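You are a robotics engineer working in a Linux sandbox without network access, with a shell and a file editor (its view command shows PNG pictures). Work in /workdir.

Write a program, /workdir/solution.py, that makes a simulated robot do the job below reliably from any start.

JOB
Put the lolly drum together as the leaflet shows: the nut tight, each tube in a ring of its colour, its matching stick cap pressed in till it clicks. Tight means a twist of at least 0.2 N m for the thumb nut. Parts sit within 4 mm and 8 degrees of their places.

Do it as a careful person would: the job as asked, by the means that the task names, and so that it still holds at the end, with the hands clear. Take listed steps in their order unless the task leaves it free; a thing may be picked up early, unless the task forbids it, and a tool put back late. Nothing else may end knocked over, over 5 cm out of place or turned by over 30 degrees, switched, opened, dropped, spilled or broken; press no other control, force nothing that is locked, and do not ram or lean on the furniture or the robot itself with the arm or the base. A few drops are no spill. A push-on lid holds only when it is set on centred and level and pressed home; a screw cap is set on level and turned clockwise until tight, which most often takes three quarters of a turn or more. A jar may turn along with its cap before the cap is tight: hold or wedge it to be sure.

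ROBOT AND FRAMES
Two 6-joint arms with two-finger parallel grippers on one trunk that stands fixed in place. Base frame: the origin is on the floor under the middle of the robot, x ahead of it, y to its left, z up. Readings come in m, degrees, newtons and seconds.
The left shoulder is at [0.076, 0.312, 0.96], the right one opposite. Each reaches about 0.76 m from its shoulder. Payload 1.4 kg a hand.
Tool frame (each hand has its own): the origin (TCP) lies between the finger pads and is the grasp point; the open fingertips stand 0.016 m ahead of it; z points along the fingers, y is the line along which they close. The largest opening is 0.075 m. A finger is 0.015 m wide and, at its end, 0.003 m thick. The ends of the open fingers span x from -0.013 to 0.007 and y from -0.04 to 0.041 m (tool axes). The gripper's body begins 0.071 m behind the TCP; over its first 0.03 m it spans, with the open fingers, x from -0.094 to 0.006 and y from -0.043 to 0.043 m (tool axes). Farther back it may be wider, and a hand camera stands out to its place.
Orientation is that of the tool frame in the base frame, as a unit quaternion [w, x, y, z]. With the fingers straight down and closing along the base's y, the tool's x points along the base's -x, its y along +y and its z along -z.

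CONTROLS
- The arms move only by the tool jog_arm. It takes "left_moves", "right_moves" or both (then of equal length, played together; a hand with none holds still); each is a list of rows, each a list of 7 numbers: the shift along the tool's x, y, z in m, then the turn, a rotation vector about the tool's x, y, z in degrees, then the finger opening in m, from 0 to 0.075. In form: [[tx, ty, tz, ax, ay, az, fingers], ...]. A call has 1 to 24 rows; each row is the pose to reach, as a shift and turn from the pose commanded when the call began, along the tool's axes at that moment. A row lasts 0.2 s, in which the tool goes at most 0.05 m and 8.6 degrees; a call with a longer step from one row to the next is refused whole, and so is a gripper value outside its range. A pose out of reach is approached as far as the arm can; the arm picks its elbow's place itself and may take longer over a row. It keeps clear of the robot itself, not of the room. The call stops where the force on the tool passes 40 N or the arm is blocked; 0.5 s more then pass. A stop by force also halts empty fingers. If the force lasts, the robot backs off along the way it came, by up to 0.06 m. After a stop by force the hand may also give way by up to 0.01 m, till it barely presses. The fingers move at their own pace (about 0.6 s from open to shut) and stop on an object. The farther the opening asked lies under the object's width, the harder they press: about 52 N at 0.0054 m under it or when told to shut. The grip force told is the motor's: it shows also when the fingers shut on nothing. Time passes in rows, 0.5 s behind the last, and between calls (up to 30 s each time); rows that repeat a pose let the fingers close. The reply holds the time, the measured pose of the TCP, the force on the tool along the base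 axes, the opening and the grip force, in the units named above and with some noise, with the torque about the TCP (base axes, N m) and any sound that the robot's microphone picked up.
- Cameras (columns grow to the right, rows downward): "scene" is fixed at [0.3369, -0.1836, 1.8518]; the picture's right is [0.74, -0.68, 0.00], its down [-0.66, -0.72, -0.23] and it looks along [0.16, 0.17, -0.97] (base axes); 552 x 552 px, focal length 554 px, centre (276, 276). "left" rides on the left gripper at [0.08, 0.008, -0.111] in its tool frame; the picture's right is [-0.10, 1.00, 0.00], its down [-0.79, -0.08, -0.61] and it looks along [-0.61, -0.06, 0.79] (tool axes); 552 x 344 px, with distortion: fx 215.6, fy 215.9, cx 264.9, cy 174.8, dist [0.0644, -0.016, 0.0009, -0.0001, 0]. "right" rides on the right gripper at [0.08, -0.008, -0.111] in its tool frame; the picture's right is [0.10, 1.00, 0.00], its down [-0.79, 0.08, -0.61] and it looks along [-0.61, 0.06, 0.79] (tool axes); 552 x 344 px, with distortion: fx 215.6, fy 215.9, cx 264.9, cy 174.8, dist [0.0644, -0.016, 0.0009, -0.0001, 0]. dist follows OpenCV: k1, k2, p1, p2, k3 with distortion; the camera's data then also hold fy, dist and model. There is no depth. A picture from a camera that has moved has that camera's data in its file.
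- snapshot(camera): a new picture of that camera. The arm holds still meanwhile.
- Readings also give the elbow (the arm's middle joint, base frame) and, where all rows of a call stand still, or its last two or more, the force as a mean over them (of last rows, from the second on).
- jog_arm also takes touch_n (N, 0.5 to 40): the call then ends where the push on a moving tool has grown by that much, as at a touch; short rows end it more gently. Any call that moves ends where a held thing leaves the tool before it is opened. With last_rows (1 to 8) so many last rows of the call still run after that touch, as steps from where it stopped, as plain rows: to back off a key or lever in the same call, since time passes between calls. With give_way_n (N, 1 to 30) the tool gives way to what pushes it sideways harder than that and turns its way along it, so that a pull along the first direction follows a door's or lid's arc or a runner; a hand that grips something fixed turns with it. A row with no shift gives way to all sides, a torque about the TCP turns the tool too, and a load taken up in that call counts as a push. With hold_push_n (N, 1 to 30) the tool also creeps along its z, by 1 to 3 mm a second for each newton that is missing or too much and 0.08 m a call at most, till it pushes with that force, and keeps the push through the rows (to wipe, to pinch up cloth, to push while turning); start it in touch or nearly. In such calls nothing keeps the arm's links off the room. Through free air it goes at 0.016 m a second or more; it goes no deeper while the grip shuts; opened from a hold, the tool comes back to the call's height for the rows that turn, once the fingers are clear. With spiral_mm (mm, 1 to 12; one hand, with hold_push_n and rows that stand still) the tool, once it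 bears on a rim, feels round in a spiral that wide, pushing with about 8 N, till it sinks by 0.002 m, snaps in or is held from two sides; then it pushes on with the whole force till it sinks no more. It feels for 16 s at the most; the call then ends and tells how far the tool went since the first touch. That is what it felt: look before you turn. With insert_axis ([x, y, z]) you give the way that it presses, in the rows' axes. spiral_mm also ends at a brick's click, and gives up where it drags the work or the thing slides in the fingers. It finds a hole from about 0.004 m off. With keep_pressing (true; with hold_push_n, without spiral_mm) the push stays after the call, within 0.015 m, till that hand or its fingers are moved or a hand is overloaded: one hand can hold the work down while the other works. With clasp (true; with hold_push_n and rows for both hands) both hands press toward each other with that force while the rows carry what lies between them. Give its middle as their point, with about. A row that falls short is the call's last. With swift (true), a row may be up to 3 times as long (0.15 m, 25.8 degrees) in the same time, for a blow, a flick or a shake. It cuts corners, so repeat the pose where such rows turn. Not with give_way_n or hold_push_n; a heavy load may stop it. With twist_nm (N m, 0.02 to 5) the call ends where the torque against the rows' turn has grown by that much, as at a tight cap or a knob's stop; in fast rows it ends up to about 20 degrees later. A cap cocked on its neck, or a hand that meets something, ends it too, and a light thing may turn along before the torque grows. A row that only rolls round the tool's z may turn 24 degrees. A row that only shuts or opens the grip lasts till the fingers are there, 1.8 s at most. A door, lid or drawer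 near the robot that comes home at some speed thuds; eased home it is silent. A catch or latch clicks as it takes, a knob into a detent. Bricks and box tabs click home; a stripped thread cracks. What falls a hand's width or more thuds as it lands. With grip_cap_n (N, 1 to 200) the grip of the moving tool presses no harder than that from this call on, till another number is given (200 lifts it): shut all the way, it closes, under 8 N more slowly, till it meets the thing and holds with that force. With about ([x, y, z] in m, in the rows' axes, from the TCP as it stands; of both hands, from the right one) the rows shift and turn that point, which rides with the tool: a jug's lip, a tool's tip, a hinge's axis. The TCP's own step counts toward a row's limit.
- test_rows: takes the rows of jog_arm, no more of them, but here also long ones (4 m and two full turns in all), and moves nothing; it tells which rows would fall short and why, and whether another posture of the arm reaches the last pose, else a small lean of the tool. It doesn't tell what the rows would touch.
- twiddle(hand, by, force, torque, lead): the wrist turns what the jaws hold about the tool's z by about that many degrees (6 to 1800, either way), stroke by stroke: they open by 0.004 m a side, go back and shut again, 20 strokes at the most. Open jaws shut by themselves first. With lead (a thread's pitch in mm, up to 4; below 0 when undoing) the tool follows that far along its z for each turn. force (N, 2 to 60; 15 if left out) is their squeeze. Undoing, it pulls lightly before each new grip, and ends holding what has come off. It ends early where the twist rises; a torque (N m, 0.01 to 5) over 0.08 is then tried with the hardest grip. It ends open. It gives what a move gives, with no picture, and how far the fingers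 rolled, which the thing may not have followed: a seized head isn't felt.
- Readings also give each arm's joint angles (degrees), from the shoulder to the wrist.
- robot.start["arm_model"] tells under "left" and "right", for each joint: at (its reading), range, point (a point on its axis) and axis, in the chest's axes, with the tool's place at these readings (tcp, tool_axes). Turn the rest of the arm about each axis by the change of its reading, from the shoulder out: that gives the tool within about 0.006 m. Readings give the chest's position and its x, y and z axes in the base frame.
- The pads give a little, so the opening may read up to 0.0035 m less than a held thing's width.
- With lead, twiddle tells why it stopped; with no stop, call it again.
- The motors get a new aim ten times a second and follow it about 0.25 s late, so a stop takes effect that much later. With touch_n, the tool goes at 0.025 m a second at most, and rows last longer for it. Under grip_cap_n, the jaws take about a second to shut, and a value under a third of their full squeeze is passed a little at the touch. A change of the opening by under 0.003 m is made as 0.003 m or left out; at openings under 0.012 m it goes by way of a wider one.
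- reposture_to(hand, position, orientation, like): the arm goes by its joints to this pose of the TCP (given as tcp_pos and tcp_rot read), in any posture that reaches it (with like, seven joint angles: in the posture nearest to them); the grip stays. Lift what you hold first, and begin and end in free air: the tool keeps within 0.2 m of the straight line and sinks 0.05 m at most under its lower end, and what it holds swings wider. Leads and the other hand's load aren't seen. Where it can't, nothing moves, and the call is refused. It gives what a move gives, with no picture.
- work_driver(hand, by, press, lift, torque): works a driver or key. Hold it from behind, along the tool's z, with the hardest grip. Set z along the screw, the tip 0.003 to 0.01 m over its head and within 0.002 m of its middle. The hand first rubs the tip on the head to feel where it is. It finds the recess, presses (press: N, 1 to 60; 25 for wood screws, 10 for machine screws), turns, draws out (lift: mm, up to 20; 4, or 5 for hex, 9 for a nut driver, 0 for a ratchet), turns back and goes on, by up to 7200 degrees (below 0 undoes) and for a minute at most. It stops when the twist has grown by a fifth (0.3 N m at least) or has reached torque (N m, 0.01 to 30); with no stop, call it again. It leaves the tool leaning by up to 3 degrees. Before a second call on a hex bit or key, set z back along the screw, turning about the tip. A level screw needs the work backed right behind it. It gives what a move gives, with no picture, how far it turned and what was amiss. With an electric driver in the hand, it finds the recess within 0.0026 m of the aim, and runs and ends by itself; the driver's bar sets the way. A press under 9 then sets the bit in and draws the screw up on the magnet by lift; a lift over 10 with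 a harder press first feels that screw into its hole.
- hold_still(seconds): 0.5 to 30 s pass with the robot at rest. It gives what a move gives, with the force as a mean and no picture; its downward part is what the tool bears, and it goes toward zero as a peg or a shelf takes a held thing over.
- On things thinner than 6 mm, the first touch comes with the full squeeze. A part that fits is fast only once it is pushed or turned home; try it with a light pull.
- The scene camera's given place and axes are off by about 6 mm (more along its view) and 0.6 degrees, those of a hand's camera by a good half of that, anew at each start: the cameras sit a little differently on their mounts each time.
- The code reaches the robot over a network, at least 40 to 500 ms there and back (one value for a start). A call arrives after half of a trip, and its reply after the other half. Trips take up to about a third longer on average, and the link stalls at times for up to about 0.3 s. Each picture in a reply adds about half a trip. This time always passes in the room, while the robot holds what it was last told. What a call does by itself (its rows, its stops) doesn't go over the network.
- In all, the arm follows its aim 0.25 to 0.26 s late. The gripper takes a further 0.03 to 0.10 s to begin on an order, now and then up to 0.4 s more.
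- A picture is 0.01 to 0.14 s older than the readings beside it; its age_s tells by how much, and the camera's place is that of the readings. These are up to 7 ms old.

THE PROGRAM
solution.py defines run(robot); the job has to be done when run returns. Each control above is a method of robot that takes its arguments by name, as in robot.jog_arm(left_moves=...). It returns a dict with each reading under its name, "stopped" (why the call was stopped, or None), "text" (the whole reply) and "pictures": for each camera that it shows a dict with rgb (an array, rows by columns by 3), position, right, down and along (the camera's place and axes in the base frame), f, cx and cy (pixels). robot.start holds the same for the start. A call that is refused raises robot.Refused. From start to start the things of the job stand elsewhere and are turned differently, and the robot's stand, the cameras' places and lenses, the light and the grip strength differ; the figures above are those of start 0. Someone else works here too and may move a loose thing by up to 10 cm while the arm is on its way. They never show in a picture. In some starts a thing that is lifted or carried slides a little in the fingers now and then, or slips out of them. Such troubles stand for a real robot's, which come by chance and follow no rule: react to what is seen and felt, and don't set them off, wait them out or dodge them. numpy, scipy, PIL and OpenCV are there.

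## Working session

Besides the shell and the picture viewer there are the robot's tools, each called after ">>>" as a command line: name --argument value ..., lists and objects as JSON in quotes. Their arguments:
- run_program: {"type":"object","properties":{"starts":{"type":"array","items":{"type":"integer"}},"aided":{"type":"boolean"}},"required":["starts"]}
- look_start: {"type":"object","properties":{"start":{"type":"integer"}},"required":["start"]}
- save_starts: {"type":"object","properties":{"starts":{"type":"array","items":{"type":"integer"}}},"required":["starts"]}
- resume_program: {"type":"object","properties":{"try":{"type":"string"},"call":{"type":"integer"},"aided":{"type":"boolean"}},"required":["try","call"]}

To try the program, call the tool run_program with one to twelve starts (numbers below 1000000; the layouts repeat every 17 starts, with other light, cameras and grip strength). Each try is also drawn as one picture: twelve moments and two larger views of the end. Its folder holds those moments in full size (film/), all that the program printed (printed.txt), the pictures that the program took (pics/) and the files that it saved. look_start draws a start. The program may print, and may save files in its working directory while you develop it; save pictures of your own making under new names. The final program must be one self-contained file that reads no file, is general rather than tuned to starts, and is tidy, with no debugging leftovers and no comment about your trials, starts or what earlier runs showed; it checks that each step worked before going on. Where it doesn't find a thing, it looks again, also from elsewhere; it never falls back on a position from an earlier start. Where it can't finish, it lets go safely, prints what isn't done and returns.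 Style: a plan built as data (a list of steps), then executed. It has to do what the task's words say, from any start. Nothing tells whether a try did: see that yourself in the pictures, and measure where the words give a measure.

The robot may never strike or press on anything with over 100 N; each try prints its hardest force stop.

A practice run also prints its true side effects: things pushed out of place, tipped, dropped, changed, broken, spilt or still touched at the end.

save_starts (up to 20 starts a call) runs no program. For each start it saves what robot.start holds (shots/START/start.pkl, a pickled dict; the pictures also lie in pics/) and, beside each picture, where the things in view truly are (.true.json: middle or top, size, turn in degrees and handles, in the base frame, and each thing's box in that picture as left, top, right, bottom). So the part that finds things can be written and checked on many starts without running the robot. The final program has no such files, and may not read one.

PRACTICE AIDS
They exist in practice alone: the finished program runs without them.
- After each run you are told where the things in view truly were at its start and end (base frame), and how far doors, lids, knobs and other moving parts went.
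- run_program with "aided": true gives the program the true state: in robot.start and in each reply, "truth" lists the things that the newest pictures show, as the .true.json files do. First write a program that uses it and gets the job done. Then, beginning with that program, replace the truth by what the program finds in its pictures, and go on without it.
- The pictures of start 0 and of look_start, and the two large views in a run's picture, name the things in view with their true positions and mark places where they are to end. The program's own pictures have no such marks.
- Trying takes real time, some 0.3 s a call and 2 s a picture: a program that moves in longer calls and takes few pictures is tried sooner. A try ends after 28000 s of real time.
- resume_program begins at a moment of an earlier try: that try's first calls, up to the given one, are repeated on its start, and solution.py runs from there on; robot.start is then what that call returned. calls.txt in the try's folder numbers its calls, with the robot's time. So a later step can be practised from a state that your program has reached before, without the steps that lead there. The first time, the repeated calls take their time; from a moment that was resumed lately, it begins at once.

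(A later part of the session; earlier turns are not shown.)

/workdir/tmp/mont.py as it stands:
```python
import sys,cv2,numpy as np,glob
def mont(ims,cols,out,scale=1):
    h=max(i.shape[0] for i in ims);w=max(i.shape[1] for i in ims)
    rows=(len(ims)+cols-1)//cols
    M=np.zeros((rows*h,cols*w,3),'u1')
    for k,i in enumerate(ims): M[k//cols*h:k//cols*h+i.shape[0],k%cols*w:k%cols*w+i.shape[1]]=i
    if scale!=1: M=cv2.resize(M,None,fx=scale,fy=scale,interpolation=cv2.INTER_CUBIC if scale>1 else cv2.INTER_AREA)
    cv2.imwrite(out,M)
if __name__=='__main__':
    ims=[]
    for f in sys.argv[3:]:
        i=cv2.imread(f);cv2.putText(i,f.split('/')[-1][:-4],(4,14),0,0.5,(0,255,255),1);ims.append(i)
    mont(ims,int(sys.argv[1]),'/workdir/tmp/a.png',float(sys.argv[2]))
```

```bash
cd /workdir && ls -la . dev tmp runs && cat dev/a_geo.py dev/c_arm.py
```

```text
.:
total 48
drwxr-xr-x  8 agent agent  4096 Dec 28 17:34 .
drwxr-xr-x 22 root  root   4096 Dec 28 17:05 ..
drwxr-xr-x  2 agent agent  4096 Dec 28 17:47 dev
drwxr-xr-x  2 agent agent  4096 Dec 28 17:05 pics
drwxr-xr-x 10 agent agent  4096 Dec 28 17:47 runs
drwxr-xr-x 19 agent agent  4096 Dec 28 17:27 shots
-rw-r--r--  1 agent agent 11583 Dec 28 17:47 solution.py
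drwxr-xr-x  3 agent agent  4096 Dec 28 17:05 start0
drwxr-xr-x  2 agent agent  4096 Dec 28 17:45 tmp

dev:
total 64
drwxr-xr-x 2 agent agent  4096 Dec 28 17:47 .
drwxr-xr-x 8 agent agent  4096 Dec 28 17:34 ..
-rw-r--r-- 1 agent agent  1295 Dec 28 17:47 a_geo.py
-rw-r--r-- 1 agent agent  2129 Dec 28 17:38 base0.py
-rw-r--r-- 1 agent agent  8729 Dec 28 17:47 c_arm.py
-rw-r--r-- 1 agent agent  2766 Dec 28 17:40 dbg.py
-rw-r--r-- 1 agent agent   908 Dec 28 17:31 e1.py
-rw-r--r-- 1 agent agent   898 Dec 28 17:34 e2.py
-rw-r--r-- 1 agent agent  1457 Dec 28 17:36 e3.py
-rw-r--r-- 1 agent agent  1962 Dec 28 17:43 e4.py
-rw-r--r-- 1 agent agent  1559 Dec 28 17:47 e5.py
-rw-r--r-- 1 agent agent 11867 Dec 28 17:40 vis.py

runs:
total 40
drwxr-xr-x 10 agent agent 4096 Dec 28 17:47 .
drwxr-xr-x  8 agent agent 4096 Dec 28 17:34 ..
drwxr-xr-x  3 agent agent 4096 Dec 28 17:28 002_start1
drwxr-xr-x  4 agent agent 4096 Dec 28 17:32 003_start0
drwxr-xr-x  4 agent agent 4096 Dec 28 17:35 004_start0
drwxr-xr-x  4 agent agent 4096 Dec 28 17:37 005_start0
drwxr-xr-x  4 agent agent 4096 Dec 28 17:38 005_start10
drwxr-xr-x  4 agent agent 4096 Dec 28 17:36 005_start5
drwxr-xr-x  4 agent agent 4096 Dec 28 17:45 006_start6
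drwxr-xr-x  4 agent agent 4096 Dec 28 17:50 007_start7

tmp:
total 104448
drwxr-xr-x 2 agent agent     4096 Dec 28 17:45 .
drwxr-xr-x 8 agent agent     4096 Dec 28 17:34 ..
-rw-r--r-- 1 agent agent  1925194 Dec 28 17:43 a.png
-rw-r--r-- 1 agent agent  4248646 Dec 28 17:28 b.png
-rw-r--r-- 1 agent agent  1618812 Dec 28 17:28 c.png
-rw-r--r-- 1 agent agent      561 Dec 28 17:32 crop.py
-rw-r--r-- 1 agent agent  1520211 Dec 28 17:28 d.png
-rw-r--r-- 1 agent agent 96270575 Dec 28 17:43 drumitems.pkl
-rw-r--r-- 1 agent agent     1517 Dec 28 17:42 f1.py
-rw-r--r-- 1 agent agent     1732 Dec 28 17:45 k1.py
-rw-r--r-- 1 agent agent     2107 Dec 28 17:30 kin.py
-rw-r--r-- 1 agent agent      674 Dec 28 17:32 mont.py
-rw-r--r-- 1 agent agent      794 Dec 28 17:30 r1.py
-rw-r--r-- 1 agent agent      446 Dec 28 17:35 r2.py
-rw-r--r-- 1 agent agent   465162 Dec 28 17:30 top0.png
-rw-r--r-- 1 agent agent   477415 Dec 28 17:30 top4.png
-rw-r--r-- 1 agent agent   359921 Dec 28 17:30 top8.png
-rw-r--r-- 1 agent agent     1297 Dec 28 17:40 v1.py
-rw-r--r-- 1 agent agent     2423 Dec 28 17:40 v2.py
-rw-r--r-- 1 agent agent     2554 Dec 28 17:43 v3.py
import cv2
import numpy as np
from scipy.spatial.transform import Rotation

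UP = np.array([0.0, 0.0, 1.0])


# ---------------------------------------------------------------- geometry

def rot(vector):
    return Rotation.from_rotvec(vector).as_matrix()


def rotvec(matrix):
    return Rotation.from_matrix(matrix).as_rotvec()


def rot_z(degrees):
    return rot(UP * np.radians(degrees))


def level(heading):
    """The horizontal unit vector of a heading in degrees."""
    return np.array([np.cos(np.radians(heading)), np.sin(np.radians(heading)), 0.0])


def between(a, b):
    """The smallest rotation that takes unit vector a to b."""
    axis = np.cross(a, b)
    return rot(axis * np.arctan2(np.linalg.norm(axis), a @ b) / max(np.linalg.norm(axis), 1e-12))


def attitude(heading, tilt):
    """Tool orientation: fingers close level and lean from straight down by tilt toward the heading."""
    return rot_z(heading) @ rot([0, -np.radians(tilt), 0]) @ np.diag([-1.0, 1.0, -1.0])


def wrap(angle, period=360.0):
    return (angle + period / 2) % period - period / 2


def flat(vector):
    return float(np.hypot(vector[0], vector[1]))


def ramp(x, zero, one):
    return np.clip((x - zero) / (one - zero), 0.0, 1.0)


class Trouble(Exception):
    """A step did not work out."""


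# ---------------------------------------------------------------- arms

SHOULDER, UPPER_ARM, FOREARM, FOREARM_BEND = 0.02, 0.264, 0.2522, 0.2402
WRIST, HAND, CRANK = 0.074, 0.1662, 0.044
STIFFNESS = np.array([80.0, 80.0, 80.0, 20.0, 10.0, 10.0])
STICTION = np.radians([0.25, 0.85, 0.65, 0.5, 0.35, 0.3])
WIDEST = 0.075


class Arm:
    """One arm, steered in joint space so that its stiction and sag can be made up for."""

    def __init__(self, robot, side):
        self.robot, self.side = robot, side
        start = robot.start
        axis = start['arm_model'][side]['point']
        self.base = np.array(start['chest position']) + (axis[0][0], axis[0][1], axis[1][2])
        self.read(start)
        self.aim = self.q.copy()
        self.grip = min(self.opening, WIDEST)
        self.lag = np.stack([np.zeros(6), STICTION], 1)
        self.lag_doubt = np.tile(np.diag(np.radians([0.2, 0.15]) ** 2), (6, 1, 1))
        self.lean = np.eye(3)
        self.mount = np.zeros(3)

    def forward(self, q):
        swing, shoulder, elbow, pitch, yaw, roll = q
        out = level(np.degrees(swing))
        fore, lean = shoulder + elbow - FOREARM_BEND, np.pi - shoulder - elbow - pitch
        link, x0 = np.sin(lean) * out - np.cos(lean) * UP, -np.cos(lean) * out - np.sin(lean) * UP
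        z = np.cos(yaw) * link + np.sin(yaw) * np.cross(UP, out)
        x = np.cos(roll) * x0 + np.sin(roll) * np.cross(z, x0)
        p = (self.base + out * (SHOULDER + UPPER_ARM * np.sin(shoulder) + FOREARM * np.sin(fore))
             + UP * (UPPER_ARM * np.cos(shoulder) + FOREARM * np.cos(fore)) + WRIST * link + HAND * z + CRANK * x)
        return p, np.column_stack([x, np.cross(z, x), z])

    def inverse(self, p, R):
        """Joint angles for a pose, and the distance from shoulder to wrist."""
        x, z = R[:, 0], R[:, 2]
        w = p - CRANK * x - HAND * z - self.base
        swing = np.arctan2(w[1], w[0])
        out = level(np.degrees(swing))
        lean = np.arctan2(z @ out, -z[2])
        a, b = w @ out - WRIST * np.sin(lean) - SHOULDER, w[2] + WRIST * np.cos(lean)
        bend = np.arccos(np.clip((a * a + b * b - UPPER_ARM ** 2 - FOREARM ** 2) / (2 * UPPER_ARM * FOREARM), -1, 0.98))
        shoulder = np.arctan2(a, b) - np.arctan2(FOREARM * np.sin(bend), UPPER_ARM + FOREARM * np.cos(bend))
        elbow = bend + FOREARM_BEND
        x0 = -np.cos(lean) * out - np.sin(lean) * UP
        return np.array([swing, shoulder, elbow, np.pi - lean - shoulder - elbow, np.arcsin(z @ np.cross(UP, out)),
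                         np.arctan2(x @ np.cross(z, x0), x @ x0)]), np.hypot(a, b)

    def jacobian(self, q, point=np.zeros(3)):
        p, R = self.forward(q)
        moved = [self.forward(q + e) for e in 1e-5 * np.eye(6)]
        return np.array([[*(a + B @ point - p - R @ point), *rotvec(B @ R.T)] for a, B in moved]).T / 1e-5

    def reaches(self, p, R, stretch=0.5):
        q, length = self.inverse(np.asarray(p, float), self.lean.T @ R)
        return length < stretch and np.all(np.abs(q[3:]) < np.radians([82, 80, 110]))

    def read(self, reply):
        """Take the readings over; the finer TCP reading refines the joint angles."""
        side, sign = self.side, (1 if self.side == 'left' else -1)
        j = np.radians(reply[side + '_joint angles'])
        q = np.array([-sign * j[0], j[1], j[3], j[4], sign * (j[5] - np.pi / 2), -sign * j[6]])
        self.q = q + np.linalg.pinv(self.jacobian(q)[:3]) @ (reply[side + '_tcp_pos'] - self.forward(q)[0])
        self.p, self.R_read = self.forward(self.q)
        self.opening = reply[side + '_opening']
        self.force, self.torque = np.array(reply[side + '_contact_force']), np.array(reply[side + '_wrist_torque'])
        self.reply = reply

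    @property
    def R(self):
        """The tool's true orientation: the reading, corrected by what the camera has shown."""
        return self.lean @ self.R_read

    def send(self, aims, grips=None, **options):
        """Play joint aims as rows; False if the robot stopped early."""
        grips = [self.grip] * len(aims) if grips is None else grips
        rows, last = [], self.aim
        for aim, grip in zip(aims, grips):
            (a, A), (b, B) = self.forward(last), self.forward(aim)
            parts = int(max(np.linalg.norm(b - a) / 0.045, np.linalg.norm(rotvec(A.T @ B)) / 0.135)) + 1
            rows += [(last + (aim - last) * k / parts, grip) for k in range(1, parts + 1)]
            last = aim
        for first in range(0, len(rows), 24):
            p, R = self.forward(self.aim)
            poses = [(*self.forward(aim), grip) for aim, grip in rows[first:first + 24]]
            moves = [[float(v) for v in (*((a - p) @ R), *np.degrees(rotvec(R.T @ B)), grip)] for a, B, grip in poses]
            self.read(self.robot.jog_arm(**{self.side + '_moves': moves}, **options))
            self.aim, self.grip = rows[first:first + 24][-1]
            if self.reply['stopped']:
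                self.aim = self.q.copy()
                return False
        return True

    def follow(self, path, free=True, rest=1, **options):
        """Go through joint angles, each joint's aim leading by its sag and its stiction."""
        aims, aim, last, way = [], self.aim, self.q, np.zeros(6)
        for q in path:
            moving = np.abs(q - last) > np.radians(0.025)
            way, last = np.where(moving, np.sign(q - last), way), np.where(moving, q, last)
            aim = np.where(moving, q + self.lag[:, 0] + way * self.lag[:, 1], aim)
            aims.append(aim)
        done = self.send(aims + [aim] * rest, **options)
        if done and free:
            for j in np.flatnonzero(way):
                h, doubt = np.array([1.0, way[j]]), self.lag_doubt[j] + np.diag(np.radians([0.06, 0.015]) ** 2)
                gain = doubt @ h / (h @ doubt @ h + np.radians(0.12) ** 2)
                self.lag[j] += gain * np.clip(self.aim[j] - self.q[j] - h @ self.lag[j], -0.04, 0.04)
                self.lag[j, 1] = np.clip(self.lag[j, 1], 0.2 * STICTION[j], 2.5 * STICTION[j])
                self.lag_doubt[j] = doubt - np.outer(gain, h @ doubt)
        return done

    def load_changed(self):
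        self.lag_doubt[:, 0, 0] += np.radians(0.8) ** 2

    def line(self, poses, pace):
        """Joint angles along straight lines through poses, easing in and out."""
        poses = [(self.p, self.R_read)] + [(np.asarray(p, float), self.lean.T @ R) for p, R in poses]
        legs = [(a, A, b - a, rotvec(A.T @ B)) for (a, A), (b, B) in zip(poses, poses[1:])]
        ends = np.cumsum([0] + [max(np.linalg.norm(d), np.linalg.norm(w) * 0.3, 1e-6) for _, _, d, w in legs])
        count = int(1.4 * ends[-1] / pace) + 1
        path = []
        for s in ends[-1] * (1 - np.cos(np.pi * np.arange(1, count + 1) / count)) / 2:
            k = min(np.searchsorted(ends, s) - 1, len(legs) - 1)
            (a, A, d, w), part = legs[k], (s - ends[k]) / (ends[k + 1] - ends[k])
            path.append(self.inverse(a + part * d, A @ rot(part * w))[0])
        return path

    def move(self, p, R=None, via=(), pace=0.035, **options):
        return self.follow(self.line([*via, (p, self.R if R is None else R)], pace), **options)

    def settle(self, goal, R, point=np.zeros(3), across=0.0005, height=0.0015, tries=5):
        """Bring a point that rides with the tool to the goal, with as little joint travel as will do."""
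        for _ in range(tries):
            miss = np.concatenate([goal - self.p - self.R @ point, rotvec(R @ self.R.T)])
            if flat(miss) < across and abs(miss[2]) < height and np.linalg.norm(miss[3:]) < np.radians(1.0):
                return True
            scale = np.array([across / 3, across / 3, height / 2, *np.radians([0.5] * 3)])
            A = np.vstack([self.jacobian(self.q, point) / scale[:, None], np.eye(6) / np.radians(0.5)])
            step = np.linalg.lstsq(A, np.concatenate([miss / scale, np.zeros(6)]), rcond=None)[0]
            self.follow([self.q + step])
        return False

    def reach(self, goal, R, point=np.zeros(3), via=(), pace=0.035, **tolerances):
        self.move(goal - R @ point, R, via, pace)
        return self.settle(goal, R, point, **tolerances)

    def bear(self, force, rows=4, point=np.zeros(3)):
        """Push with a force (base axes) from where the tool stands."""
        torques = self.jacobian(self.q, point)[:3].T @ force
        aim = self.q + self.lag[:, 0] + torques / STIFFNESS + np.clip(torques / STIFFNESS, -self.lag[:, 1], self.lag[:, 1])
        return self.send([self.aim + (aim - self.aim) * k / rows for k in range(1, rows + 1)] + [aim] * 2)

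    def fingers(self, opening, rows=1, **options):
        return self.send([self.aim] * rows, [opening] * rows, **options)
```

```bash
cd /workdir && cat dev/vis.py dev/dbg.py dev/e5.py
```

```text
import numpy as np, cv2
from scipy.spatial.transform import Rotation
UP = np.array([0.0, 0.0, 1.0])
COLOURS = ('red', 'green', 'orange')


def rot(vec):
    return Rotation.from_rotvec(vec).as_matrix()


def rot_z(degrees):
    return rot(UP * np.radians(degrees))


def ramp(x, zero, one):
    return np.clip((x - zero) / (one - zero), 0.0, 1.0)


class View:
    """A picture with its camera."""

    def __init__(self, pic):
        self.rgb = np.asarray(pic['rgb'], np.float32)
        u, _, vt = np.linalg.svd(np.column_stack([pic['right'], pic['down'], pic['along']]))
        self.R, self.p = u @ vt, np.array(pic['position'], float)
        self.f = np.array([pic['f'], pic.get('fy', pic['f'])])
        self.c = np.array([pic['cx'], pic['cy']]) - 0.5
        self.dist = np.array(pic.get('dist', np.zeros(5)), float)
        self.size = np.array(self.rgb.shape[1::-1])
        smooth = cv2.GaussianBlur(self.rgb, (0, 0), 0.7)
        hue, sat, val = cv2.split(cv2.cvtColor(smooth / 255, cv2.COLOR_RGB2HSV))
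        hue = (hue + 60) % 360 - 60
        lit = ramp(sat * val, 0.08, 0.2)
        self.maps = {
            'red': lit * ramp(sat, 0.25, 0.6) * ramp(hue, 22, 8) * ramp(hue, -35, -20),
            'orange': lit * ramp(sat, 0.25, 0.6) * ramp(hue, 8, 18) * ramp(hue, 46, 26),
            'green': lit * ramp(sat, 0.2, 0.5) * ramp(hue, 70, 100) * ramp(hue, 165, 145),
            'dark': ramp(val, 0.36, 0.14) * (1 - ramp(sat * val, 0.08, 0.16)),
            'steel': ramp(sat, 0.4, 0.15) * ramp(val, 0.15, 0.3),
            'bright': val}

    def distort(self, xy):
        k1, k2, p1, p2, k3 = self.dist
        x, y = xy[..., 0], xy[..., 1]
        r2 = np.minimum(x * x + y * y, 3.5)
        k = 1 + r2 * (k1 + r2 * (k2 + r2 * k3))
        return np.stack([x * k + 2 * p1 * x * y + p2 * (r2 + 2 * x * x),
                         y * k + p1 * (r2 + 2 * y * y) + 2 * p2 * x * y], -1)

    def project(self, points):
        q = (points - self.p) @ self.R
        return self.distort(q[..., :2] / np.maximum(q[..., 2:], 1e-3)) * self.f + self.c

    def rays(self, pixels):
        want = (pixels - self.c) / self.f
        xy = want.copy()
        for _ in range(6):
            xy += want - self.distort(xy)
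        return np.concatenate([xy, np.ones_like(xy[..., :1])], -1) @ self.R.T

    def on_level(self, pixels, z):
        d = self.rays(np.asarray(pixels, float))
        return self.p + d * (z - self.p[2]) / d[..., 2:]

    def shows(self, pixels, margin=3):
        return np.all((pixels > margin) & (pixels < self.size - 1 - margin), -1)

    @staticmethod
    def sample(image, pixels):
        xy = np.ascontiguousarray(pixels, np.float32)
        return cv2.remap(image, xy, None, cv2.INTER_LINEAR, borderMode=cv2.BORDER_REPLICATE)


class Body:
    """Upright cylinders (x, y, radius, foot, top, paint) that move as one."""

    def __init__(self, pieces, p, R=np.eye(3)):
        self.pieces, self.p, self.R = pieces, np.array(p, float), R
        self.support, self.error = 0.0, np.inf

    def at(self, local):
        return self.p + np.asarray(local) @ self.R.T

    @property
    def yaw(self):
        return np.degrees(np.arctan2(self.R[1, 0], self.R[0, 0]))

    def depths(self, origin, rays):
        """How far along each ray each piece is met (inf where it is missed)."""
        x, y, r, z0, z1 = np.array([piece[:5] for piece in self.pieces]).T
        o, d = (origin - self.p) @ self.R, rays @ self.R
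        dx, dy, dz = (d[:, k:k + 1] for k in range(3))
        ox, oy = o[0] - x, o[1] - y
        a, b = dx * dx + dy * dy + 1e-12, ox * dx + oy * dy
        square = b * b - a * (ox * ox + oy * oy - r * r)
        root = np.sqrt(np.maximum(square, 0))
        ta, tb = (z0 - o[2]) / dz, (z1 - o[2]) / dz
        near = np.maximum((-b - root) / a, np.minimum(ta, tb))
        far = np.minimum((-b + root) / a, np.maximum(ta, tb))
        return np.where((square > 0) & (near <= far) & (near > 0), near, np.inf)

    def outline(self, view, others=(), spacing=2.5):
        """Visible edge points: body coordinates, picture normals, paints inside and outside."""
        eye = (view.p - self.p) @ self.R
        points, tangents, outward, owner = [], [], [], []
        for k, (x, y, r, z0, z1, paint) in enumerate(self.pieces):
            if paint == 'blind':
                continue
            step = spacing * np.linalg.norm(eye - (x, y, z1)) / view.f[0]
            a = np.linspace(0, 2 * np.pi, int(np.clip(2 * np.pi * r / step, 12, 160)), endpoint=False)
            radial = np.stack([np.cos(a), np.sin(a), 0 * a], -1)
            for z in ([z1] if z1 - z0 < 5e-4 else [z0, z1]):
                points.append((x, y, z) + r * radial)
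                tangents.append(np.cross(UP, radial))
                outward.append(radial)
                owner.append(np.full(len(a), k))
            gap = np.hypot(eye[0] - x, eye[1] - y)
            count = int(min((z1 - z0) * gap / np.linalg.norm(eye - (x, y, z1)) / step, 30))
            if count and gap > r:
                z = z0 + (np.arange(count) + 0.5) * (z1 - z0) / count
                for sign in (-1, 1):
                    a = np.arctan2(eye[1] - y, eye[0] - x) + sign * np.arccos(r / gap)
                    side = np.array([np.cos(a), np.sin(a), 0])
                    points.append((x, y, 0) + r * side + np.outer(z, UP))
                    tangents.append(np.tile(UP, (count, 1)))
                    outward.append(np.tile(side, (count, 1)))
                    owner.append(np.full(count, k))
        points, tangents, outward, owner = map(np.concatenate, (points, tangents, outward, owner))
        pixels = view.project(self.at(points))
        depth = (self.at(points) - view.p) @ view.R[:, 2]
        along = view.project(self.at(points + 1e-4 * tangents)) - pixels
        normals = along[:, ::-1] * (1, -1) / (np.linalg.norm(along, axis=1, keepdims=True) + 1e-9)
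        away = view.project(self.at(points + 1e-4 * outward)) - pixels
        normals *= np.where(np.sum(normals * away, 1, keepdims=True) < 0, -1, 1)
        bodies = [self, *others]
        paints = np.array([piece[5] for body in bodies for piece in body.pieces] + ['none'])

        def met(offset):
            rays = view.rays(pixels + offset * normals)
            table = np.hstack([body.depths(view.p, rays) for body in bodies] + [np.full((len(rays), 1), 99.0)])
            return table.argmin(1), table.min(1)
        (inner, _), (outer, outer_depth) = met(-0.6), met(0.6)
        keep = view.shows(pixels) & (depth > 0.02) & (inner == owner) & (outer != owner)
        keep &= (outer_depth > depth - 0.004) & (paints[inner] != paints[outer])
        self.owner = owner[keep]
        return points[keep], normals[keep], paints[inner][keep], paints[outer][keep]


def contrast(view, pixels, inner, outer):
    """For profiles of pixels across edges: a value that falls where the expected edge is."""
    out = np.zeros(pixels.shape[:2], np.float32)
    known = np.zeros(len(pixels), bool)
    for paint in (*COLOURS, 'dark'):
        for side, sign in ((inner, 1), (outer, -1)):
            pick = (side == paint) & ~known
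            if paint in COLOURS:
                pick &= inner != 'bore'
            if pick.any():
                out[pick] = sign * view.sample(view.maps[paint], pixels[pick])
                known |= pick
    for side, sign, paint in ((inner, -1, 'bore'), (inner, 1, 'shiny'), (outer, -1, 'shiny')):
        pick = (side == paint) & ~known
        if pick.any():
            out[pick] = sign * 2 * view.sample(view.maps['bright'], pixels[pick])
            known |= pick
    return out, known


def find_edges(view, pixels, normals, inner, outer, reach):
    """Where the edge truly lies along each normal (pixels), and how plain it is."""
    steps = np.arange(-reach - 3, reach + 3.1, 0.5)
    path = pixels[:, None] + steps[:, None] * normals[:, None]
    rgb = view.sample(view.rgb, path)
    value, known = contrast(view, path, inner, outer)
    change = np.linalg.norm(rgb[:, 4:-8] - rgb[:, 8:-4], axis=2) / 80
    fall = value[:, 3:-9] - value[:, 9:-3]
    response = np.where(known[:, None], np.maximum(fall, 0) * np.sqrt(np.minimum(change, 1.5) + 0.1), change)
    offsets = steps[6:-6]
    best = np.argmax(np.minimum(response, 0.3 + 0.2 * response) * (1 - 0.3 * (offsets / reach) ** 2), 1)
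    rows = np.arange(len(pixels))
    window = rgb[rows[:, None], best[:, None] + np.arange(1, 12)]
    way = window[:, 0] - window[:, -1]
    slope = np.maximum(np.einsum('nkc,nc->nk', window[:, :-2] - window[:, 2:], way), 0) ** 2 + 1e-6
    found = offsets[best] + slope @ np.arange(-2, 2.1, 0.5) / slope.sum(1)
    weight = ramp(response[rows, best], 0.05, 0.25)
    dark = view.sample(view.maps['dark'], path)[rows[:, None], best[:, None] + np.array([0, 12])].max(1)
    by_finger = (dark > 0.6) & (inner != 'dark') & (inner != 'bore') & (outer != 'dark')
    return found, np.where(by_finger, 0.0, weight)


def shift_onto(view, body, others, reach):
    """Slide the body across the picture to where its outline matches best."""
    points, normals, inner, outer = body.outline(view, others, spacing=5)
    if len(points) < 8:
        return
    pixels = view.project(body.at(points))
    line = np.arange(-reach, reach + 1, 2.0)
    shifts = np.stack(np.meshgrid(line, line), -1).reshape(-1, 2)
    a, b = ((pixels + s * normals)[:, None] + shifts for s in (-2.5, 2.5))
    (inside, known), (outside, _) = contrast(view, a, inner, outer), contrast(view, b, inner, outer)
    change = np.linalg.norm(view.sample(view.rgb, a) - view.sample(view.rgb, b), axis=2) / 160
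    score = np.where(known[:, None], np.clip(inside - outside, -0.3, 0.6), np.minimum(change, 0.3)).mean(0)
    best = shifts[np.argmax(score * (1 - 0.15 * np.sum(shifts ** 2, 1) / reach ** 2))]
    middle = body.at(points.mean(0))
    ray = view.rays(view.project(middle) + best)
    body.p = body.p + view.p + ray * np.linalg.norm(middle - view.p) / np.linalg.norm(ray) - middle


def fit(view, body, others=(), slide=0, reaches=(6, 4, 2.5, 2), shift=(0.02, 0.02, 0.02), tilt=5.0, yaw=10.0):
    """Fit the body's pose to the picture; shift (m), tilt and yaw (degrees) say how far it may be off."""
    p0, R0 = body.p.copy(), body.R.copy()
    prior = np.diag(1 / np.array([*shift, *np.radians([tilt, tilt, yaw])]) ** 2)
    body.support, body.error, body.seen = 0.0, np.inf, 0
    if slide:
        shift_onto(view, body, others, slide)
    for reach in reaches:
        points, normals, inner, outer = body.outline(view, others)
        if len(points) < 8:
            return body
        pixels = view.project(body.at(points))
        offset, weight = find_edges(view, pixels, normals, inner, outer, reach)
        target = np.sum(pixels * normals, 1) + offset
        for scale in (reach, reach / 2, reach / 3):
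            world = body.at(points)
            across = np.sum(view.project(world) * normals, 1)
            slope = np.stack([np.sum(view.project(world + e) * normals, 1) - across for e in 1e-5 * np.eye(3)], 1) / 1e-5
            J = np.hstack([slope, np.cross(world - body.p, slope)])
            miss = target - across
            w = weight / (1 + (miss / scale) ** 2) ** 2 / 1.5 ** 2
            drift = np.concatenate([body.p - p0, Rotation.from_matrix(body.R @ R0.T).as_rotvec()])
            H = J.T @ (J * w[:, None]) + prior
            step = np.linalg.solve(H, J.T @ (w * miss) - prior @ drift)
            body.p, body.R = body.p + step[:3], rot(step[3:]) @ body.R
        miss = miss - J @ step
    good = (weight > 0.3) & (np.abs(miss) < 1.0)
    body.seen, body.support = int(good.sum()), good.mean()
    body.error = float(np.sqrt(np.mean(miss[good] ** 2))) if good.any() else np.inf
    body.spread = np.sqrt(np.diag(np.linalg.inv(H)))
    body.dbg = (points, normals, inner, outer, target, weight, miss)
    return body
import sys;sys.path[:0]=['/workdir/dev','/workdir/tmp']
import numpy as np,cv2,pickle
from mont import mont
np.set_printoptions(precision=4,suppress=True,linewidth=200)
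def draw(view,bodies,S=2,crop=None,label=''):
    im=cv2.resize(np.clip(view.rgb,0,255).astype('u1')[:,:,::-1].copy(),None,fx=S,fy=S,interpolation=cv2.INTER_CUBIC)
    allp=[]
    for b in bodies:
        if hasattr(b,'dbg'):
            pts,n,i,o,t,w,m=b.dbg
        else:
            pts,n,i,o=b.outline(view);w=np.zeros(len(pts));m=w
        px=view.project(b.at(pts));allp.append(px)
        for p,ww,mm in zip(px,w,m):
            c=(255,255,255) if ww>0.3 and abs(mm)<1 else ((255,0,255) if ww>0.3 else (255,0,0))
            x,y=np.round((p+0.5)*S-0.5).astype(int)
            cv2.rectangle(im,(x,y),(x+(S>1),y+(S>1)),c,-1)
    if crop:
        a=np.concatenate(allp);c=((a.min(0)+a.max(0))/2*S).astype(int) if len(a) else np.array([100,100])
        w,h=crop
        im=cv2.copyMakeBorder(im,h,h,w,w,0)[c[1]+h//2:c[1]+h//2+h,c[0]+w//2:c[0]+w//2+w].copy()
    cv2.putText(im,label,(4,14),0,0.5,(0,255,255),1)
    return im
def calib(make,dims,free,items,fit,rounds=((8,6,4),(6,4),(4,2.5),(2.5,2),(2,2)),prior=0.01,**kw):
    """items: list of (view,body[,others]); joint fit of dims + poses"""
    from scipy.spatial.transform import Rotation
    for reaches in rounds:
        A=np.eye(len(free))/prior**2;g=np.zeros(len(free))
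        for it in items:
            v,b=it[:2];o=it[2] if len(it)>2 else ()
            b.pieces=make(**dims);fit(v,b,o,reaches=reaches,**kw)
            if b.seen<8: continue
            pts,n,i,o_,t,w,m=b.dbg;own=b.owner
            P=np.array([p[:5] for p in b.pieces])[own]
            u=(pts[:,:2]-P[:,:2])/P[:,2:3];fr=(pts[:,2]-P[:,3])/(P[:,4]-P[:,3])
            def across(d,dp=np.zeros(6)):
                Q=np.array([p[:5] for p in make(**d)])[own]
                X=np.c_[Q[:,:2]+u*Q[:,2:3],Q[:,3]+fr*(Q[:,4]-Q[:,3])]
                return np.sum(v.project(b.p+dp[:3]+X@(Rotation.from_rotvec(dp[3:]).as_matrix()@b.R).T)*n,1)
            a0=across(dims);m=t-a0
            Jd=np.stack([(across({**dims,k:dims[k]+1e-5})-a0)/1e-5 for k in free],1)
            Jp=np.stack([(across(dims,e)-a0)/1e-5 for e in 1e-5*np.eye(6)],1)
            w=w/(1+(m/(reaches[-1]/1.5))**2)**2
            sh=kw.get('shift',(.02,)*3);ti=kw.get('tilt',5)
            Hp=Jp.T@(Jp*w[:,None])+np.diag(1/np.array([*sh,*np.radians([ti,ti,10])])**2);X=Jd.T@(Jp*w[:,None])
            A+=Jd.T@(Jd*w[:,None])-X@np.linalg.solve(Hp,X.T);g+=Jd.T@(w*m)-X@np.linalg.solve(Hp,Jp.T@(w*m))
        st=np.linalg.solve(A,g)
        for k,s in zip(free,st): dims[k]+=s
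    print({k:round(dims[k]*1e3,2) for k in dims},'sd',(np.sqrt(np.diag(np.linalg.inv(A)))*1e3).round(2))
    return dims
def run(robot):
    import pickle
    np.set_printoptions(precision=1,suppress=True,linewidth=200)
    rng=np.random.default_rng(0)
    for side,c,h in(('left',[0.52,0.05,0.93],-30),('right',[0.53,0.03,0.93],35)):
        A=Arm(robot,side);c=np.array(c);R=attitude(h,34);pt=R.T@[0,0,-0.08]
        A.move([0.4,0.25*np.sign(-h),0.97],attitude(h,20));A.move(c,R)
        res=[]
        for k in range(14):
            g=c+[0,0,-0.08]+rng.normal(size=3)*(0.02 if k%3==0 else 0.002)*[1,1,0.4]
            n0=A.reply['t'];A.move(g-R@pt,R);e0=(A.p+A.R@pt-g)*1e3
            t0=A.reply['t'];ok=A.settle(g,R,pt);e1=(A.p+A.R@pt-g)*1e3
            res.append('%s>%s %.0f'%(e0,e1,(A.reply['t']-t0)/0.95))
        print(side,' | '.join(res));print(np.degrees(A.lag.T).round(2).tolist())
        A.move([0.35,0.35*np.sign(-h),0.97],attitude(0,10))
    A=Arm.__new__(Arm);A=Arm(type('R',(),{'start':{**robot.start,**robot.hold_still(seconds=0.5)},'jog_arm':staticmethod(robot.jog_arm)})(),'left')
    A.fingers(0);out=[]
    A.move([0.45,0.5,0.9],attitude(20,30))
    for h in(20,-15,55):
        R=attitude(h,30);A.move([0.55,0.52,0.78],R);A.move([0.55,0.52,0.72],R,pace=0.008,free=False)
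        for F in([0,0,-5],[0,0,-15],[0,0,-25],[6,0,-25],[-6,0,-25],[0,6,-25],[0,-6,-25],[0,0,-3]):
            A.bear(np.array(F,float));out.append((A.q,A.aim,A.force,A.torque,A.jacobian(A.q),A.lag.copy()))
            if h!=-15: print(h,F,A.p*1e3,np.degrees(rotvec(A.R@R.T)),A.force,A.reply['stopped'])
        A.move([0.55,0.52,0.78],R)
    pickle.dump(out,open('press.pkl','wb'))
```

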